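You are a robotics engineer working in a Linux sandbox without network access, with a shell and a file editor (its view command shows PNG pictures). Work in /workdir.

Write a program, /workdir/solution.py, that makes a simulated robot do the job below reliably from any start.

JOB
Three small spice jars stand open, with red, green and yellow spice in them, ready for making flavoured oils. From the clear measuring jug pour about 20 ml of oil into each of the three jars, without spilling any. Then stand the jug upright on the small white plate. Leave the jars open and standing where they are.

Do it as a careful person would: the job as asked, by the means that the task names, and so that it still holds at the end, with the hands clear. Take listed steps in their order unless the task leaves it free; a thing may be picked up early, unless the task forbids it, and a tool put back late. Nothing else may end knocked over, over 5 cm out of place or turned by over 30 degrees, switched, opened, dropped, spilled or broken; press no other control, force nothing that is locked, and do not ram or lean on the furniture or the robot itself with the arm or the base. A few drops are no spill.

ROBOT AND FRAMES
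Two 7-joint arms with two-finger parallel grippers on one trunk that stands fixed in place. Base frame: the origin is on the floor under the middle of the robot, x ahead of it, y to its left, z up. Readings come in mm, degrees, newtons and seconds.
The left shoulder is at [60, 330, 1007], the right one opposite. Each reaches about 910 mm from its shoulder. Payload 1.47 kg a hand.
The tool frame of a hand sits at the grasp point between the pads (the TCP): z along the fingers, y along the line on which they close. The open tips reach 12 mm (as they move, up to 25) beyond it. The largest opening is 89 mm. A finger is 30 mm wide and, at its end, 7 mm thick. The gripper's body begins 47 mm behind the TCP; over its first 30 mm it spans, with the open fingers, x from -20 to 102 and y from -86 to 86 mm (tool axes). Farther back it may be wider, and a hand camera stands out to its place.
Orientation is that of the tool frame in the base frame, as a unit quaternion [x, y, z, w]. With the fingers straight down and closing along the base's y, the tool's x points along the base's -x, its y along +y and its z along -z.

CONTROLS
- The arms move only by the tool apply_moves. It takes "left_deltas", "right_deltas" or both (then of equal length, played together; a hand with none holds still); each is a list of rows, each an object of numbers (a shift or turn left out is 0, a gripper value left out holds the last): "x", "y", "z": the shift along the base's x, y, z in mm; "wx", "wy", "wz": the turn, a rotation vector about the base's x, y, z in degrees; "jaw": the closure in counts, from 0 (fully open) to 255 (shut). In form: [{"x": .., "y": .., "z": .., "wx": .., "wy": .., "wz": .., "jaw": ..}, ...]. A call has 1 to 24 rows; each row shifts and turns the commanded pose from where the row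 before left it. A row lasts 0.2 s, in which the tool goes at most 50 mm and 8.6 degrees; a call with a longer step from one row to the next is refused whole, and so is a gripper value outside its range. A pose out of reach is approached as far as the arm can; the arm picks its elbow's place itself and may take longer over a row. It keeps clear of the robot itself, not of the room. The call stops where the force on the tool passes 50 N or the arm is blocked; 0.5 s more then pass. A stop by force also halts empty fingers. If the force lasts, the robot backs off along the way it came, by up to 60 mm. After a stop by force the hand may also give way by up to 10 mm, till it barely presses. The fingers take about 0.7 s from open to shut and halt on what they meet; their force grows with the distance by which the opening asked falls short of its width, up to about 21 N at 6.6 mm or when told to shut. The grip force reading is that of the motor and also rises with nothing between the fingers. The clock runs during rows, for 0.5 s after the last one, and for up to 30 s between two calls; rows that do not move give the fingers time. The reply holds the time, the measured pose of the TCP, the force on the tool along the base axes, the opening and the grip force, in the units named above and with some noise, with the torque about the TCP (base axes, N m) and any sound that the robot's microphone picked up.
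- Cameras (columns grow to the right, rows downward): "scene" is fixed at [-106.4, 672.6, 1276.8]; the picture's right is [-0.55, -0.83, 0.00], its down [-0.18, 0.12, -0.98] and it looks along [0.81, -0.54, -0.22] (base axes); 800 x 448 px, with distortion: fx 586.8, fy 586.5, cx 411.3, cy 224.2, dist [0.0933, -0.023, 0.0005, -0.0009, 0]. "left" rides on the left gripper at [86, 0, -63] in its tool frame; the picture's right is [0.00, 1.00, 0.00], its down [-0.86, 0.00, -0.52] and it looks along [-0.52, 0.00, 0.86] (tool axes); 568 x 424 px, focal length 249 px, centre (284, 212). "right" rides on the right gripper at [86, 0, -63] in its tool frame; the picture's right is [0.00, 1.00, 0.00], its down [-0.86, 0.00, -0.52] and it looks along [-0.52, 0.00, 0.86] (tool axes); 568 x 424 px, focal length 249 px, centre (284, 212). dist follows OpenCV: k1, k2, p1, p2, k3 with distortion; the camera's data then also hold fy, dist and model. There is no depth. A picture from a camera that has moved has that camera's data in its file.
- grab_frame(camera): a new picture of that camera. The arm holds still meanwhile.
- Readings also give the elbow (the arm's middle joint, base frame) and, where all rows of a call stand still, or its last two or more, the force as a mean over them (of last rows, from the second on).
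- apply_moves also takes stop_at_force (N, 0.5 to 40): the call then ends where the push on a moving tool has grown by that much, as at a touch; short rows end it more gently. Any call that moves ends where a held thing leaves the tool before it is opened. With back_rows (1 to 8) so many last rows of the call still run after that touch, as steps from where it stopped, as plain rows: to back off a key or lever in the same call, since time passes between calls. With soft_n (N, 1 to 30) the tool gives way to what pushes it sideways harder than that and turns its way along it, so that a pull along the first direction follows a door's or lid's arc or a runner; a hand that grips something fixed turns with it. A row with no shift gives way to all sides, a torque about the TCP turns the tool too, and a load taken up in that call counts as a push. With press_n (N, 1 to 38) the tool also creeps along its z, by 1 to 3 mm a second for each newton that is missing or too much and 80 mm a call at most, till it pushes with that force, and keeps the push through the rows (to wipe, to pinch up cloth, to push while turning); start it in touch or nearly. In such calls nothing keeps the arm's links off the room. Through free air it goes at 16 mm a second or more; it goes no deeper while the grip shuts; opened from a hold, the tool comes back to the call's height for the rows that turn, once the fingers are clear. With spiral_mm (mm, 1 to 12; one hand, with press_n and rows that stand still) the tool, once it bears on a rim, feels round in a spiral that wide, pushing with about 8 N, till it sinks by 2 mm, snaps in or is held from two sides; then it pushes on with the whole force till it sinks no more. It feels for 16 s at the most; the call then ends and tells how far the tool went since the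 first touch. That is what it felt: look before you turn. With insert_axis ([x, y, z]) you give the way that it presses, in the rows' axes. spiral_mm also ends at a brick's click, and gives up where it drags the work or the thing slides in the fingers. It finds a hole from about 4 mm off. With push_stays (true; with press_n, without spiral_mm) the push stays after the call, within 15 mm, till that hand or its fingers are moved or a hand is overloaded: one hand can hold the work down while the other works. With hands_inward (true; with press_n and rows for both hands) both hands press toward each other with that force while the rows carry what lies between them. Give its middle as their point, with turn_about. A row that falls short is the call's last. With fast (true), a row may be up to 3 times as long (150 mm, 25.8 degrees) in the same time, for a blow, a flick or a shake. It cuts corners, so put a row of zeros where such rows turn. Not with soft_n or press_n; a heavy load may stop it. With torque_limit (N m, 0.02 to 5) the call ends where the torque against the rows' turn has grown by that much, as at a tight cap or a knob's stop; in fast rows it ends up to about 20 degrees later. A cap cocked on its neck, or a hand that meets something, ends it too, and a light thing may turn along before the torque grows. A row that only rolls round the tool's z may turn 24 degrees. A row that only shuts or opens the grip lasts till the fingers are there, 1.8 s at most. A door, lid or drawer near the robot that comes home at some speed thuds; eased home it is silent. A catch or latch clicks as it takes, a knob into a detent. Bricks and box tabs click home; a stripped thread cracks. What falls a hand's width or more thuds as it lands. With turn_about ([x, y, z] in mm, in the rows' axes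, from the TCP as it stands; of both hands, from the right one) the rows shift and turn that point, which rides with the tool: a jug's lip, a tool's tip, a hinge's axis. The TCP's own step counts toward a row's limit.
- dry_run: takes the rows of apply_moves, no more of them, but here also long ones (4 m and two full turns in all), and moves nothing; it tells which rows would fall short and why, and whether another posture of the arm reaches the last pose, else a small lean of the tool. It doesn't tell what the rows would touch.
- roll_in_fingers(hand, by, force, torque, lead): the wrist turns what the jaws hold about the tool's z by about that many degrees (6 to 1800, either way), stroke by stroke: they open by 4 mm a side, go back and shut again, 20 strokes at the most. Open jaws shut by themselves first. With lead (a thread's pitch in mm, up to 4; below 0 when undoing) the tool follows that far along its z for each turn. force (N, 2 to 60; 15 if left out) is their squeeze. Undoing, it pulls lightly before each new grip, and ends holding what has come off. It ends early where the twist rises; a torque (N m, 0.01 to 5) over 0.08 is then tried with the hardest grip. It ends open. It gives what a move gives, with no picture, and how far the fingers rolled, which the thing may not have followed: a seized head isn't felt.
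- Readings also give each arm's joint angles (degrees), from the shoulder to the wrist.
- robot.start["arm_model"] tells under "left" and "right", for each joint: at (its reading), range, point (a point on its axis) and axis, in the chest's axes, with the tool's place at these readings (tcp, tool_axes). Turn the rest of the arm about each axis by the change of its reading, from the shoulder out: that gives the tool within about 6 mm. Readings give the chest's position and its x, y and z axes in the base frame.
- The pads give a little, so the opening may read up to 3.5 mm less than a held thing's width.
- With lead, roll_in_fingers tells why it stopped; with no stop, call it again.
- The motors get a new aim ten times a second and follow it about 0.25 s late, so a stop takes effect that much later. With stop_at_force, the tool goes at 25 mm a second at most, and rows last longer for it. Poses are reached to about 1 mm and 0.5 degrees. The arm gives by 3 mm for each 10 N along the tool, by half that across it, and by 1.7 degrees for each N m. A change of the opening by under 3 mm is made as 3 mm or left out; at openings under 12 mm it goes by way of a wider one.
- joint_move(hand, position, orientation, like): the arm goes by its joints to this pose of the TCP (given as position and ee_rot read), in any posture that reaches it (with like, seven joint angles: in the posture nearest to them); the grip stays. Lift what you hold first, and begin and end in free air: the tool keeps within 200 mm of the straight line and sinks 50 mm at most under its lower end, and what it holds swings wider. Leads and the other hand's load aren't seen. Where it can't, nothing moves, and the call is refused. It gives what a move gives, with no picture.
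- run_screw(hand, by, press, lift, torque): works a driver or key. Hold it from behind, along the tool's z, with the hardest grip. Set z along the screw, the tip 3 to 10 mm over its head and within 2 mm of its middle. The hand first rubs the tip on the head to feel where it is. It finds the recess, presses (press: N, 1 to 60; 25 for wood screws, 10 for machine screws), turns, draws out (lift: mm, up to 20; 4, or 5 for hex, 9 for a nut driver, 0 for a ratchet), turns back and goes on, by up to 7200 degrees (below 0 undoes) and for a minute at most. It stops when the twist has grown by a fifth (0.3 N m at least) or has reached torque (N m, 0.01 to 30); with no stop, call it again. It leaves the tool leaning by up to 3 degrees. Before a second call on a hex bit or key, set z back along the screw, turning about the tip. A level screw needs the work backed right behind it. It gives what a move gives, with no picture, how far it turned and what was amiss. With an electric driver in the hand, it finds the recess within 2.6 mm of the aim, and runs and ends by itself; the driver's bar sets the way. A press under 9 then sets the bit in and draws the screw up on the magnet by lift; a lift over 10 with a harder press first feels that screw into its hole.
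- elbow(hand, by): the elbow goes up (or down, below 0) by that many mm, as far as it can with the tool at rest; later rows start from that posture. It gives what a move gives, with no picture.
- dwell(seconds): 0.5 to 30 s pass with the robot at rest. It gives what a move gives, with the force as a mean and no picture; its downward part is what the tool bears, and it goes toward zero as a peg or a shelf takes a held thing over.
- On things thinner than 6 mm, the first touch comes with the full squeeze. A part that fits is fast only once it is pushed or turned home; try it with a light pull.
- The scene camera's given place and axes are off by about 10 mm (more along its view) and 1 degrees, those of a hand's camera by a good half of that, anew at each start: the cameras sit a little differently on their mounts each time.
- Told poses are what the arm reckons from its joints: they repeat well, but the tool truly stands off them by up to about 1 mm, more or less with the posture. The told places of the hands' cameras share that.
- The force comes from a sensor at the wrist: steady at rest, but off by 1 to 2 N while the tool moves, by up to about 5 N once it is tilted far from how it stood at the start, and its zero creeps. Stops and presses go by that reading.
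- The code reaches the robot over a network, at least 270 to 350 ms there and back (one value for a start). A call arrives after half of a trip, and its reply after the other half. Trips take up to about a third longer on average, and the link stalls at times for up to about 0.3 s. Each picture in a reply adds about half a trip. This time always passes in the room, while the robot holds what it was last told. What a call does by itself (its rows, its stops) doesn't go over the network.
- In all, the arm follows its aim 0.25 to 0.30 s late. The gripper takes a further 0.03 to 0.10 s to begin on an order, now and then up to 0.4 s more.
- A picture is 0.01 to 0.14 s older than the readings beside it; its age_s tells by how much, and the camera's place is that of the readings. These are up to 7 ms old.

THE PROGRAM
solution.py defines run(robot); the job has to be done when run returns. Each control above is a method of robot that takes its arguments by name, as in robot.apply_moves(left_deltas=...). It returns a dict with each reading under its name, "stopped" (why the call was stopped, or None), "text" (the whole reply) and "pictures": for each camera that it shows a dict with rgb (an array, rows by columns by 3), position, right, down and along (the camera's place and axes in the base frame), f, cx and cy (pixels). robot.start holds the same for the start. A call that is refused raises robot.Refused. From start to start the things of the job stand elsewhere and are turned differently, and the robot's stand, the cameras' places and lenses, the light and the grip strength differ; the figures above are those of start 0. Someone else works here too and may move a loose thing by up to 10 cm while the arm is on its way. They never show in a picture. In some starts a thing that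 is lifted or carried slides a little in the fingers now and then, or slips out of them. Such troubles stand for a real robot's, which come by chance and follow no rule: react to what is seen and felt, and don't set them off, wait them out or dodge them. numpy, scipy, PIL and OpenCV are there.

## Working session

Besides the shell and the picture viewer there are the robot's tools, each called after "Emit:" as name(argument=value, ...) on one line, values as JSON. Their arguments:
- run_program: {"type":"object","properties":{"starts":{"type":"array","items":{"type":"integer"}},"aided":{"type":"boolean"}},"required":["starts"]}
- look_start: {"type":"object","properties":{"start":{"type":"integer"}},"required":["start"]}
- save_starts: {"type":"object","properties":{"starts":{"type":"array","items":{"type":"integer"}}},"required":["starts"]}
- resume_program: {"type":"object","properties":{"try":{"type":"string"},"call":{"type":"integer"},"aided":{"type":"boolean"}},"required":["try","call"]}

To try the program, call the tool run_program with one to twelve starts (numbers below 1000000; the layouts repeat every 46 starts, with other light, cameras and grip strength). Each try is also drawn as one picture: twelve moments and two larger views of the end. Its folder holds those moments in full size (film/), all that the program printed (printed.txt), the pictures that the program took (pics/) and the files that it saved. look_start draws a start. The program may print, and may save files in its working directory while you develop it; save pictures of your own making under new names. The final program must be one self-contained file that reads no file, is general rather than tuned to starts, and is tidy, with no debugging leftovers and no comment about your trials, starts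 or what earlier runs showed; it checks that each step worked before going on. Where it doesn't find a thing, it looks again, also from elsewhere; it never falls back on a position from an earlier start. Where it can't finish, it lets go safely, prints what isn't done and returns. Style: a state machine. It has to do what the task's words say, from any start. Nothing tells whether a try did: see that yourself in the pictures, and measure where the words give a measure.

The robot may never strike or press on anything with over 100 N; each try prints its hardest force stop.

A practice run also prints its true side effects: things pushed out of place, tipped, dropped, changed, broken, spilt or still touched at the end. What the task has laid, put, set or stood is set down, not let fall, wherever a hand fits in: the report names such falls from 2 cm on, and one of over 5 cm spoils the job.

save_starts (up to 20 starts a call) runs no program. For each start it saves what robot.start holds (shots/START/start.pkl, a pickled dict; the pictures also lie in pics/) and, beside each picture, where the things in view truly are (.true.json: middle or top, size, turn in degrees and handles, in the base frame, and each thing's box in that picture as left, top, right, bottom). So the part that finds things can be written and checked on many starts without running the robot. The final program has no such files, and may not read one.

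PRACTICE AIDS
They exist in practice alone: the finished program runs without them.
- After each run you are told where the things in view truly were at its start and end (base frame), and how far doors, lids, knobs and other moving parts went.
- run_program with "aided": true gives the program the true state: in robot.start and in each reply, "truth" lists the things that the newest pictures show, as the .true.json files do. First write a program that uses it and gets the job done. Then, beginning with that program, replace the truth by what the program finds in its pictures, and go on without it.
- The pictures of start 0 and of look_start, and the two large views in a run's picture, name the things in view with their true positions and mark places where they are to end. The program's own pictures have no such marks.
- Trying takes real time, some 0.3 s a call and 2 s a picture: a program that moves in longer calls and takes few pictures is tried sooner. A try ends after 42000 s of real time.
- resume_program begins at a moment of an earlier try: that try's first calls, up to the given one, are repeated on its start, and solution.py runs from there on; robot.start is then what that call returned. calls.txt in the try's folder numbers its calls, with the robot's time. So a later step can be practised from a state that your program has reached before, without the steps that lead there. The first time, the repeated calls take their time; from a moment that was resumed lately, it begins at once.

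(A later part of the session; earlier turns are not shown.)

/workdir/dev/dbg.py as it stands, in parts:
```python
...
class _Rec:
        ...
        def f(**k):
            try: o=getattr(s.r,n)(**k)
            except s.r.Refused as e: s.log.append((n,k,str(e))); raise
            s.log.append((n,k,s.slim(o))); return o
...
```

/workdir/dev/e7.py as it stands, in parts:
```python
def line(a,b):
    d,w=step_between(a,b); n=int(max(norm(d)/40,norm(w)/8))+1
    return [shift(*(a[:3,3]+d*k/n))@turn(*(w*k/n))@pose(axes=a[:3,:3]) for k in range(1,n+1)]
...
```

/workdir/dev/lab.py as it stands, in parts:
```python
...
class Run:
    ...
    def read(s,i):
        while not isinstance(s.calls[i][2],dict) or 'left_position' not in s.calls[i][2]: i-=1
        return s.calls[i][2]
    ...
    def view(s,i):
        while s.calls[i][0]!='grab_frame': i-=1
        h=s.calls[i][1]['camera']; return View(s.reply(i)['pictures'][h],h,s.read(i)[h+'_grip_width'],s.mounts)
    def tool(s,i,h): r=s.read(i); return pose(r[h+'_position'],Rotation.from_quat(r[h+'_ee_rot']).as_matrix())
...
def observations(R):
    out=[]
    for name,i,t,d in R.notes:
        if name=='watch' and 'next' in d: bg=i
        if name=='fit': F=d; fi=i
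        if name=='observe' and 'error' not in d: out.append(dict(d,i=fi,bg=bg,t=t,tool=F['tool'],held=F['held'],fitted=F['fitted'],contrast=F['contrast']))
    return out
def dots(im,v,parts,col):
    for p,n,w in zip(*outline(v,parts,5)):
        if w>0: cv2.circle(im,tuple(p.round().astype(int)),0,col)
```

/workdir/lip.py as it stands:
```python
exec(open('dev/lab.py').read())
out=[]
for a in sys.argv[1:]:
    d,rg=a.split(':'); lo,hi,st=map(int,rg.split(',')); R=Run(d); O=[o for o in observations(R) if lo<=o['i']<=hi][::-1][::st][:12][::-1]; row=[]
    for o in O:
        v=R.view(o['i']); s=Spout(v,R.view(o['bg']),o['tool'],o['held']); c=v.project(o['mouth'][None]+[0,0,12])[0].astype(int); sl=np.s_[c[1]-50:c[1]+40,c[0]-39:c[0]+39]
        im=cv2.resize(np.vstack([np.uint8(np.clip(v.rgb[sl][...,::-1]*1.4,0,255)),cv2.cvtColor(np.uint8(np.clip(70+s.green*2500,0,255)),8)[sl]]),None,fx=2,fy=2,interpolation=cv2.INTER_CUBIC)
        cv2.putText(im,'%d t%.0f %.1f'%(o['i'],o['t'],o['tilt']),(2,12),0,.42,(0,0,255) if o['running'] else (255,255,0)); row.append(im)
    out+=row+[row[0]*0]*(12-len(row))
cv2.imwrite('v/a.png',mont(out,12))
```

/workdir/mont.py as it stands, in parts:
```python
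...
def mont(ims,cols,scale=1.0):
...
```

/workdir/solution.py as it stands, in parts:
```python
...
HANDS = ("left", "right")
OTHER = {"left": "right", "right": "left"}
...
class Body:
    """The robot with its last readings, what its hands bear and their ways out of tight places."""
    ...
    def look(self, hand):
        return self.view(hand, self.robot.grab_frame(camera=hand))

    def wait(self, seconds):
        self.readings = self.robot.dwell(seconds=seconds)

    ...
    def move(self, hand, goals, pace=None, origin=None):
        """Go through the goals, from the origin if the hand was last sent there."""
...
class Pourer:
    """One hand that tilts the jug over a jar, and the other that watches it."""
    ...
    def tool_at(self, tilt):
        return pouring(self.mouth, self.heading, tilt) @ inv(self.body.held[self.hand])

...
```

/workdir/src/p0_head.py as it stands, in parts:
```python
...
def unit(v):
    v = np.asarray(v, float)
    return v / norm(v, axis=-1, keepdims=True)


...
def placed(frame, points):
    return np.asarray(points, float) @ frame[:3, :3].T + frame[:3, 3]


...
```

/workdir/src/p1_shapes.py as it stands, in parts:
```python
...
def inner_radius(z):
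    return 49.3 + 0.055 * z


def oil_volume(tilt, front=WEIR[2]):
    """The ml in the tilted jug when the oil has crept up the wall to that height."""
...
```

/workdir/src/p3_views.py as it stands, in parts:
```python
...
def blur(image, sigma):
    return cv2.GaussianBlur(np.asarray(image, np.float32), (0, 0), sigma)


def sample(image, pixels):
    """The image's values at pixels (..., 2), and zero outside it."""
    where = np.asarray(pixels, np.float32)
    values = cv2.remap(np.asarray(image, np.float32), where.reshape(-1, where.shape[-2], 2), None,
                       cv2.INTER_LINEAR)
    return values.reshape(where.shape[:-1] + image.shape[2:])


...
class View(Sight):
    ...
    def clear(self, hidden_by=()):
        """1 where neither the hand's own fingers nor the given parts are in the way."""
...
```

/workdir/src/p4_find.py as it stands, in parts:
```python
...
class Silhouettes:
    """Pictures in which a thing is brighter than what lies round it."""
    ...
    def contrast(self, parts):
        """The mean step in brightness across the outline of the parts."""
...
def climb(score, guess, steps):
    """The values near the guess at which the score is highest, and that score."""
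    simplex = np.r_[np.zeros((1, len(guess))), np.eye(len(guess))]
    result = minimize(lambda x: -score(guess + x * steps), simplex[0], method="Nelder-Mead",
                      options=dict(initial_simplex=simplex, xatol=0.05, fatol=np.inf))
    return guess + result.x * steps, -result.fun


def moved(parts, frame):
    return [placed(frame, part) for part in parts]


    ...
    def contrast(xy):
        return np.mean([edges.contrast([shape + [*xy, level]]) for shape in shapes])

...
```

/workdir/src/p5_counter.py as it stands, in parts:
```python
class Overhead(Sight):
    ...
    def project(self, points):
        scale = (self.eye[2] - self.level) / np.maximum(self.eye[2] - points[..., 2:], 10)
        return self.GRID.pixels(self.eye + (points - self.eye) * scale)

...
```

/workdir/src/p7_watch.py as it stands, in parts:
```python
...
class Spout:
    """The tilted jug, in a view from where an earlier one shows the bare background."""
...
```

View /workdir/v/a.png

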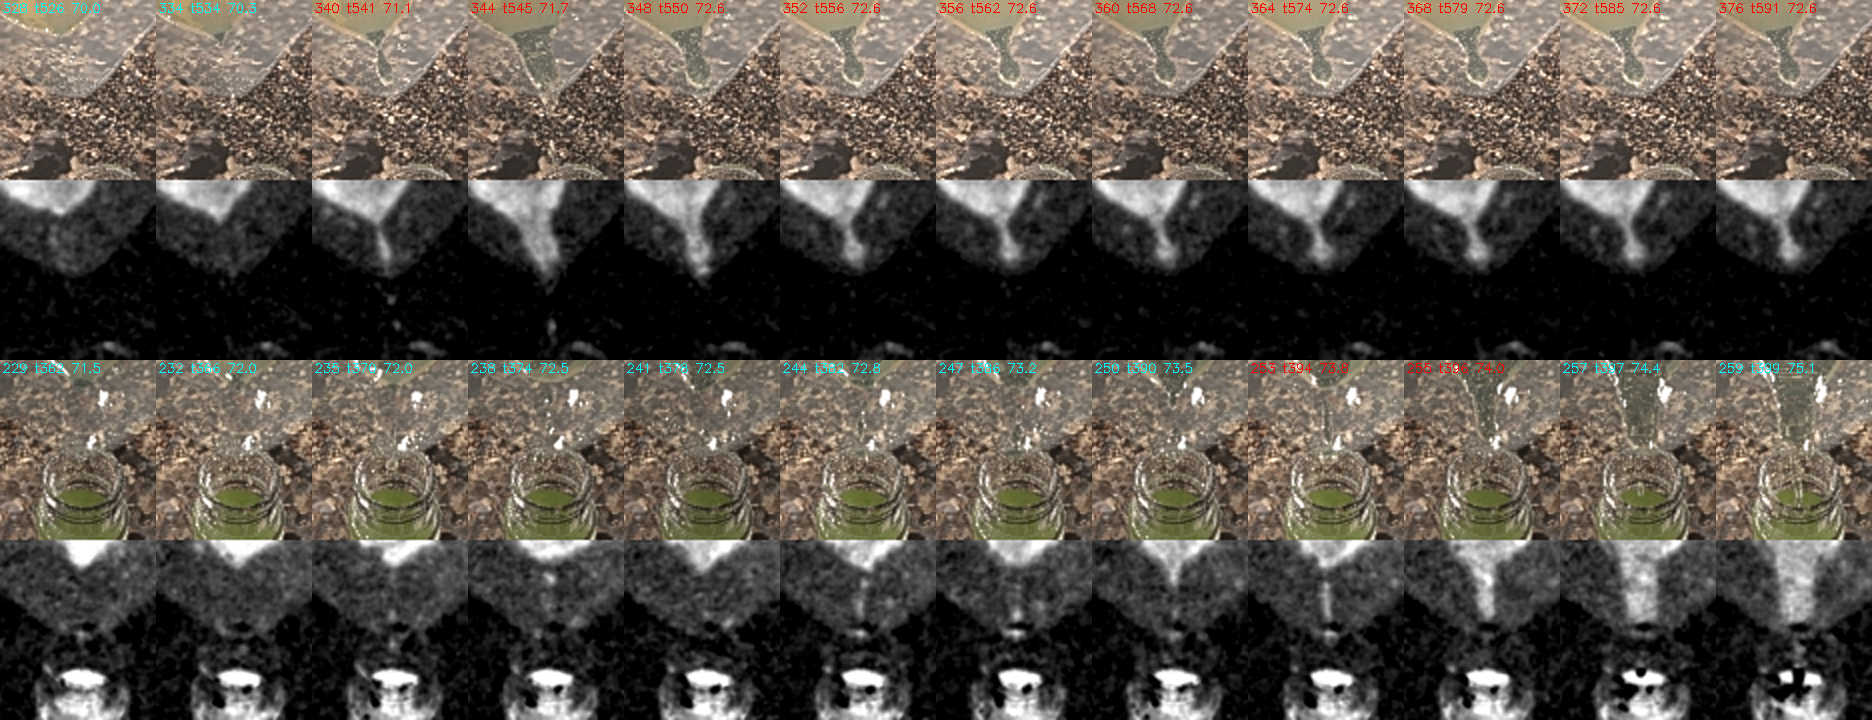

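```bash
cd /workdir; cat > t23.py <<'EOF'
exec(open('dev/lab.py').read())
def surface(jug,front):
    up=jug[2,:3]; a=np.radians(np.arange(-90,91,4.)); c,s=-np.cos(a),np.sin(a); k=c*up[0]+s*up[1]
    z=(up@[-inner_radius(front),0,front]-49.3*k)/(up[2]+.055*k); return placed(jug,np.c_[c*inner_radius(z),s*inner_radius(z),z][z>3])
out=[]; res={}
for a in sys.argv[1:]:
    R=Run(a); O=observations(R)
    for bg in sorted({o['bg'] for o in O}):
        P=[o for o in O if o['bg']==bg]; k=[o['running'] for o in P].index(True); B=R.view(bg); r=[]
        for o in P[:k]:
            v=R.view(o['i']); s=Spout(v,B,o['tool'],o['held']); jug=o['tool']@o['fitted']
            E=Silhouettes([v],[np.clip(s.green/.06,0,1)],[v.clear(moved(Spout.HAND,o['tool']))],1.5)
            F=np.arange(60,126,1.); c=np.array([E.contrast([surface(jug,f)]) for f in F]); f,cc=climb(lambda f:E.contrast([surface(jug,f[0])]),F[[c.argmax()]],.7)
            r.append((o['tilt'],f[0],oil_volume(o['tilt'],f[0]),cc))
            if o is P[max(0,k-7)]:
                im=cv2.cvtColor(np.uint8(np.clip(40+s.green*2000,0,255)),8); dots(im,v,[surface(jug,f[0])],(0,0,255)); c=v.project(surface(jug,f[0])).mean(0).astype(int); im=cv2.copyMakeBorder(im,80,80,80,80,0); out.append(im[c[1]+20:c[1]+140,c[0]+10:c[0]+150])
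        r=np.array(r); print(a[4:],'onsetV %.0f endV %.0f:'%(oil_volume(P[k]['tilt']-.15),oil_volume(P[-1]['tilt'])),' '.join('%.0f:%.0f'%(x[0],x[2]) for x in r[np.unique(np.linspace(0,len(r)-1,9).astype(int))]),'c %.2f'%np.median(r[:,3]))
cv2.imwrite('v/a.png',mont(out,6,2))
EOF
python3 t23.py 022_start7 022_start1 022_start11 022_start13 022_start23 022_start44
```

```text
start7 onsetV 121 endV 102: 58:103 62:97 64:99 66:104 67:105 68:110 69:105 69:107 70:105 c 0.33
start7 onsetV 88 endV 68: 58:56 62:71 69:78 71:84 72:88 72:80 72:81 73:77 74:77 c 0.35
start7 onsetV 60 endV 40: 58:85 62:37 70:44 74:49 75:51 75:48 75:49 76:49 76:39 c 0.26
start1 onsetV 154 endV 134: 58:98 60:118 62:124 64:119 65:123 66:122 66:125 67:124 68:126 c 0.36
start1 onsetV 136 endV 117: 58:79 62:101 66:101 67:108 68:111 68:114 68:114 69:117 69:119 c 0.34
start1 onsetV 117 endV 99: 58:120 62:102 66:98 68:96 69:98 70:101 70:102 70:103 71:106 c 0.20
start11 onsetV 131 endV 110: 58:67 61:46 64:41 65:101 67:98 68:102 69:102 69:108 69:113 c 0.19
start11 onsetV 113 endV 92: 58:113 62:102 66:99 69:100 69:98 70:102 71:103 71:104 71:99 c 0.29
start11 onsetV 83 endV 63: 58:66 62:64 70:71 72:73 72:71 73:73 73:74 74:77 74:65 c 0.35
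start13 onsetV 184 endV 165: 58:158 59:155 61:167 62:148 63:126 64:161 64:165 65:138 65:138 c 0.16
start13 onsetV 166 endV 151: 58:170 62:148 65:170 65:147 65:148 66:179 66:151 66:155 66:155 c 0.17
start13 onsetV 147 endV 126: 58:67 62:41 65:61 66:80 67:102 67:67 68:69 68:83 68:74 c 0.20
start23 onsetV 163 endV 145: 57:183 59:185 61:198 63:181 64:191 65:189 66:173 66:179 67:183 c 0.22
start23 onsetV 143 endV 124: 58:207 62:145 66:123 67:129 68:119 68:139 68:139 68:139 69:143 c 0.14
start23 onsetV 120 endV 100: 58:84 62:122 66:146 69:144 69:145 69:111 70:109 70:124 70:129 c 0.17
start44 onsetV 141 endV 124: 58:127 60:137 62:136 63:134 64:131 66:127 67:128 68:135 68:130 c 0.18
start44 onsetV 124 endV 104: 58:62 62:64 66:82 68:93 69:88 69:100 69:99 69:100 70:93 c 0.20
start44 onsetV 104 endV 86: 58:66 62:66 66:70 69:95 70:86 71:87 71:84 71:85 72:88 c 0.24
```

View /workdir/v/a.png

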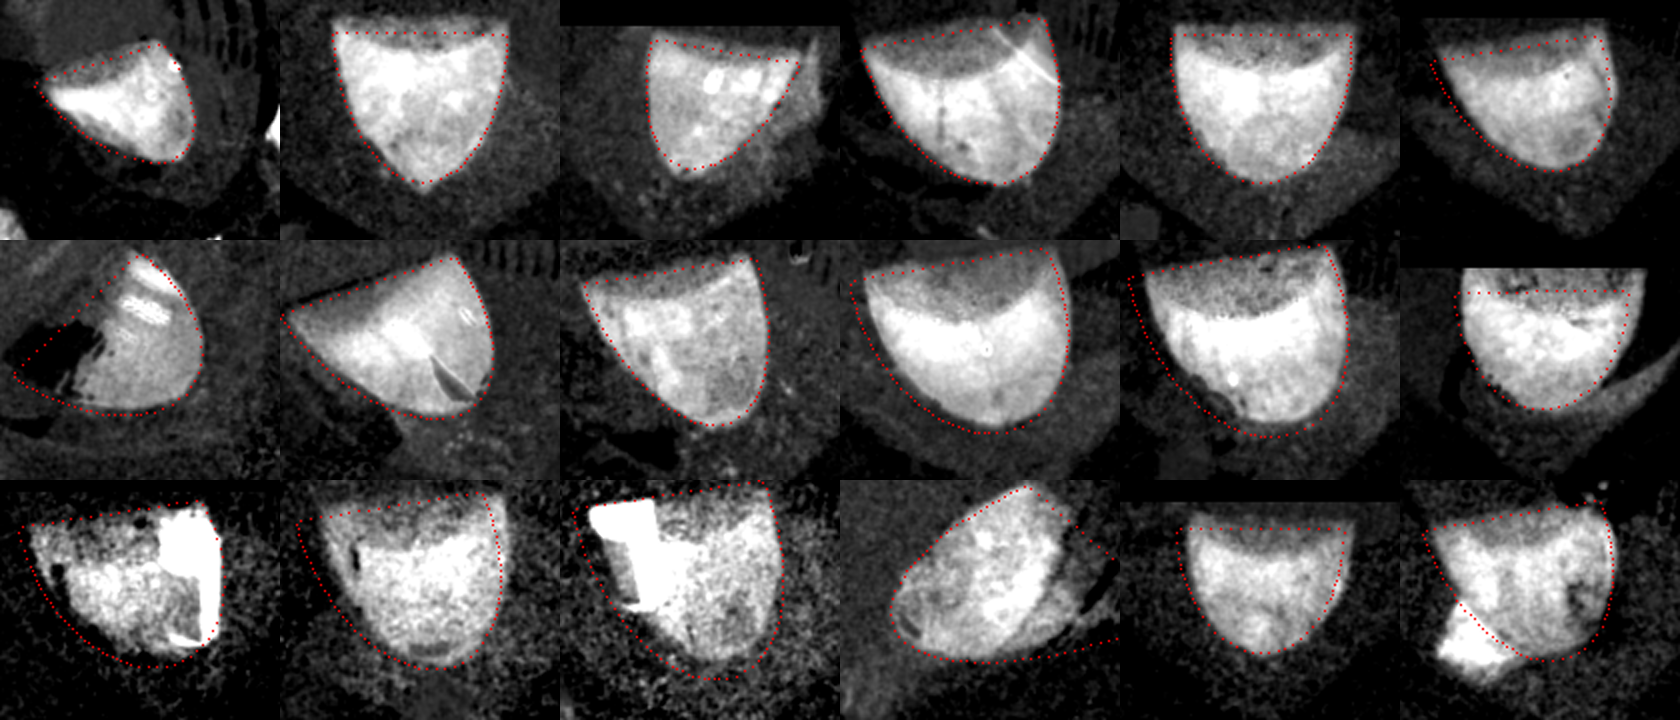

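```bash
cd /workdir; cat > mkflow.py <<'EOF'
exec(open('dev/lab.py').read())
R=Run(sys.argv[1]); o=min(observations(R),key=lambda o:abs(o['i']-int(sys.argv[2]))); print(o['i'],o['asked'],o['tilt'])
s=''.join(open(f).read() for f in sorted(glob.glob('/workdir/src/p*.py')))
s+='''
def run(robot):
    b=Body.__new__(Body); b.robot=robot; b.mounts={h:np.eye(4) for h in HANDS}; b.way_out={}; h=%r; b.held={h:np.array(%r)}; b.wait(.5)
    p=Pourer(b,h,np.array(%r),%r,None,None); a=%r
    for t,w,n in %s+[(62,2,1)]:
        b.move(h,[p.tool_at(t)],Body.SLOW,p.tool_at(a)); a=t; f=[]
        for k in range(n):
            if w: b.wait(w); f.append(b.readings[h+'_mean force'][2])
            b.look(OTHER[h])
        print(t,round(p.tilt,2),f)
'''%(o['hand'],o['held'].tolist(),o['mouth'].tolist(),float(o['heading']),float(o['asked']),sys.argv[3])
open('solution.py','w').write(s)
EOF
python3 mkflow.py 022_start1 316 '[(72.7,1,4)]'; sed -n 314,319p runs/022_start1/calls.txt | cut -c1-120
```

```text
315 66.0 65.79856225565116
314 510.2 s dwell
315 510.5 s grab_frame
316 512.1 s apply_moves
317 513.1 s apply_moves
318 514.9 s dwell
319 515.2 s grab_frame
```

Emit:
resume_program(try="022_start1", call=316)

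```text
start 1: the program ran to its end; ended at 529 s after 13 calls; force stops 0; side effects: measuring jug tipped; spilled 13 ml or g; spilled 13 ml, and the words allow no drop; measuring jug is still touched; something was spilt; picture: runs/023_start1/film.png
truly, at the start (base frame, mm): measuring jug middle [433.0, 241.0, 982.0], turned -35.0 degrees; spice jar middle [596.0, -99.0, 960.0], turned -119.0 degrees; spice jar middle [378.0, 61.0, 960.0], turned 137.0 degrees; spice jar middle [670.0, -216.0, 960.0], turned 143.0 degrees; side plate middle [850.0, 288.0, 920.0], turned -164.0 degrees; lid middle [420.0, -400.0, 919.0], turned -90.0 degrees; lid middle [420.0, -460.0, 919.0], turned -90.0 degrees; lid middle [480.0, -430.0, 919.0], turned -90.0 degrees
truly, at the end (base frame, mm): measuring jug middle [484.0, 165.0, 1063.0], turned 47.0 degrees; spice jar middle [596.0, -99.0, 960.0], turned -119.0 degrees; spice jar middle [378.0, 61.0, 960.0], turned 137.0 degrees; spice jar middle [670.0, -216.0, 960.0], turned 143.0 degrees; side plate middle [850.0, 288.0, 920.0], turned -164.0 degrees; bag of flour middle [850.0, 43.0, 1004.0], turned -84.0 degrees
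truly, parts that move: tap spout turns from 0 (shut) to 60 (open) degrees: 0 at the start, 0 to 0 on the way, 0 at the end; top back counter drawer slides from 0 (shut) to 475 (open) mm: 0 at the start, 0 to 0 on the way, 0 at the end; second back counter drawer slides from 0 (shut) to 475 (open) mm: 0 at the start, 0 to 0 on the way, 0 at the end
72.7 72.47 [-2.93, -2.83, -2.78, -2.8]
62 62.1 [-2.64]
```

```bash
cd /workdir && python3 mkflow.py 022_start1 316 '[(72.7,4,4)]'
```

```text
315 66.0 65.79856225565116
```

Emit:
resume_program(try="022_start1", call=316)

```text
start 1: the program ran to its end; ended at 541 s after 13 calls; force stops 0; side effects: measuring jug tipped; spilled 17 ml or g; spilled 17 ml, and the words allow no drop; measuring jug is still touched; something was spilt; picture: runs/024_start1/film.png
truly, at the start (base frame, mm): measuring jug middle [433.0, 241.0, 982.0], turned -35.0 degrees; spice jar middle [596.0, -99.0, 960.0], turned -119.0 degrees; spice jar middle [378.0, 61.0, 960.0], turned 137.0 degrees; spice jar middle [670.0, -216.0, 960.0], turned 143.0 degrees; side plate middle [850.0, 288.0, 920.0], turned -164.0 degrees; lid middle [420.0, -400.0, 919.0], turned -90.0 degrees; lid middle [420.0, -460.0, 919.0], turned -90.0 degrees; lid middle [480.0, -430.0, 919.0], turned -90.0 degrees
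truly, at the end (base frame, mm): measuring jug middle [483.0, 165.0, 1063.0], turned 46.0 degrees; spice jar middle [596.0, -99.0, 960.0], turned -119.0 degrees; spice jar middle [378.0, 61.0, 960.0], turned 137.0 degrees; spice jar middle [670.0, -216.0, 960.0], turned 143.0 degrees; side plate middle [850.0, 288.0, 920.0], turned -164.0 degrees; bag of flour middle [850.0, 43.0, 1004.0], turned -84.0 degrees
72.7 72.47 [-2.86, -2.79, -2.75, -2.72]
62 62.0 [-2.54]
```

```bash
cd /workdir && python3 mkflow.py 022_start1 316 '[(72.7,20,6)]'
```

```text
315 66.0 65.79856225565116
```

Emit:
resume_program(try="022_start1", call=316)

```text
start 1: the program ran to its end; ended at 648 s after 17 calls; force stops 0; side effects: measuring jug tipped; spilled 15 ml or g; spilled 15 ml, and the words allow no drop; measuring jug is still touched; something was spilt; picture: runs/025_start1/film.png
truly, at the start (base frame, mm): measuring jug middle [433.0, 241.0, 982.0], turned -35.0 degrees; spice jar middle [596.0, -99.0, 960.0], turned -119.0 degrees; spice jar middle [378.0, 61.0, 960.0], turned 137.0 degrees; spice jar middle [670.0, -216.0, 960.0], turned 143.0 degrees; side plate middle [850.0, 288.0, 920.0], turned -164.0 degrees; lid middle [420.0, -400.0, 919.0], turned -90.0 degrees; lid middle [420.0, -460.0, 919.0], turned -90.0 degrees; lid middle [480.0, -430.0, 919.0], turned -90.0 degrees
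truly, at the end (base frame, mm): measuring jug middle [483.0, 166.0, 1064.0], turned 46.0 degrees; spice jar middle [596.0, -99.0, 960.0], turned -119.0 degrees; spice jar middle [378.0, 61.0, 960.0], turned 137.0 degrees; spice jar middle [670.0, -216.0, 960.0], turned 143.0 degrees; side plate middle [850.0, 288.0, 920.0], turned -164.0 degrees; bag of flour middle [850.0, 43.0, 1004.0], turned -84.0 degrees
72.7 72.45 [-2.8, -2.8, -2.73, -2.73, -2.8, -2.93]
62 61.88 [-2.68]
```

```bash
cd /workdir; cat > t23.py <<'EOF'
exec(open('dev/lab.py').read())
def shore(s,held):
    jug=s.tool@held; up=jug[2,:3]; F=np.arange(60,135,.5); a=np.radians(np.arange(-40,41,2.)); best=[]
    for dy in np.arange(-6,7,1.5):
        c,sn=-np.cos(a),np.sin(a); k=c*up[0]+sn*up[1]
        z=((up[2]*F-up[0]*inner_radius(F))[:,None]-49.3*k)/(up[2]+.055*k); P=s.view.project(placed(jug,np.dstack([c*inner_radius(z),sn*inner_radius(z)+dy,z])))
        n=unit(np.gradient(P,axis=1)[...,::-1]*[1,-1]); n*=np.sign(((P[:,20]-P.mean(1))*n[:,20]).sum())
        im=blur(np.clip(s.green/.07,0,1),1.2); best.append((sample(im,P-2*n)-sample(im,P+2*n)).mean(1))
    best=np.array(best); w=np.clip(best-.8*best.max(),0,9); return (w*F).sum()/w.sum(),(w.T*np.arange(-6,7,1.5)).sum()/w.sum(),best.max()
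rows=[]
for a in sys.argv[1:]:
    R=Run(a); O=observations(R)
    for bg in sorted({o['bg'] for o in O}):
        P=[o for o in O if o['bg']==bg]; k=[o['running'] for o in P].index(True); B=R.view(bg); im=np.full((220,300,3),255,np.uint8); t0=P[k]['tilt']
        for f in range(70,131,10): cv2.line(im,(0,int((135-f)*3)),(300,int((135-f)*3)),(150,150,150) if f==120 else (225,225,225))
        for t in range(-8,3): cv2.line(im,(220+t*26,0),(220+t*26,220),(150,150,150) if t==0 else (225,225,225))
        for t in np.arange(-8,0.1,.2): cv2.circle(im,(int(220+t*26),int((135-brentq(lambda f:oil_volume(t0+t,f)-oil_volume(t0),20,140))*3)),0,(255,0,0))
        r=[]
        for j,o in enumerate(P):
            f,dy,c=shore(Spout(R.view(o['i']),B,o['tool'],o['held']),P[k]['held']); r.append((dy,c)); cv2.circle(im,(int(220+(o['tilt']-t0)*26),int((135-f)*3)),2,(0,0,255) if j>=k else (0,0,0),-1)
        cv2.putText(im,'%s dy %.1f c %.2f'%(a[4:],*np.median(r,0)),(3,12),0,.4,0); im[-1]=0; im[:,-1]=0; rows.append(im)
cv2.imwrite('v/a.png',mont(rows,6))
EOF
python3 t23.py 022_start7 022_start1 022_start11 022_start13 022_start23 022_start44
```

```text
(no output)
```

View /workdir/v/a.png

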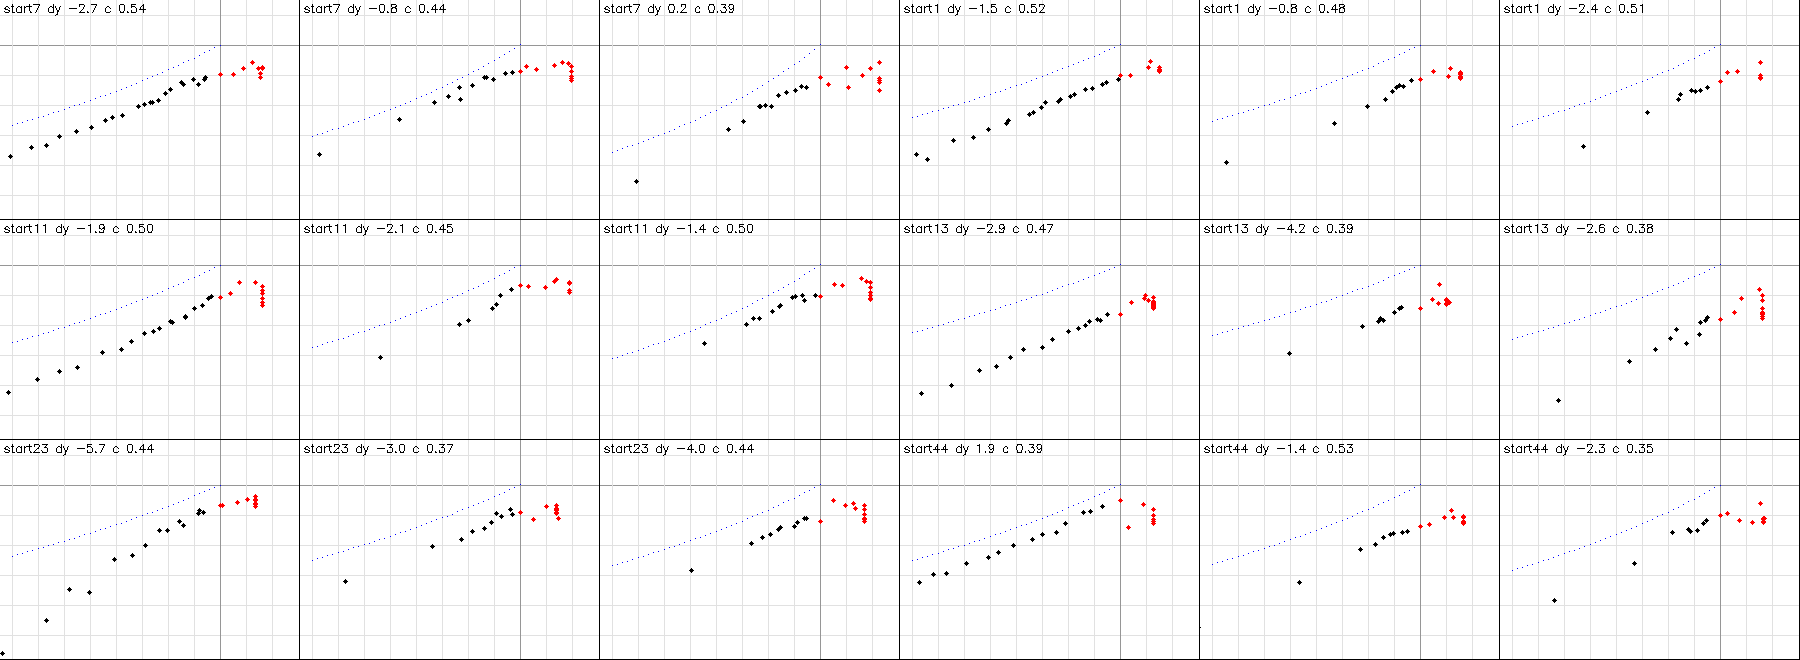

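```bash
cd /workdir && cat build.sh && wc -l src/*.py && ls runs | tail -20
```

```text
#!/bin/sh
# ./build.sh [dbg|extra files]: solution.py from the parts
cd /workdir; cat src/p*.py > solution.py
for f in "$@"; do cat dev/$f.py >> solution.py; done
python3 -c "import ast;ast.parse(open('solution.py').read())" && wc -l solution.py
   73 src/p0_head.py
   95 src/p1_shapes.py
  196 src/p2_arm.py
  127 src/p3_views.py
  142 src/p4_find.py
  147 src/p5_counter.py
  190 src/p6_plan.py
   71 src/p7_watch.py
  208 src/p8_body.py
  334 src/p9_job.py
 1583 total
019_start31
019_start32
019_start44
019_start45
019_start5
019_start8
020_start7
021_start1
021_start11
021_start13
021_start7
022_start1
022_start11
022_start13
022_start23
022_start44
022_start7
023_start1
024_start1
025_start1
```

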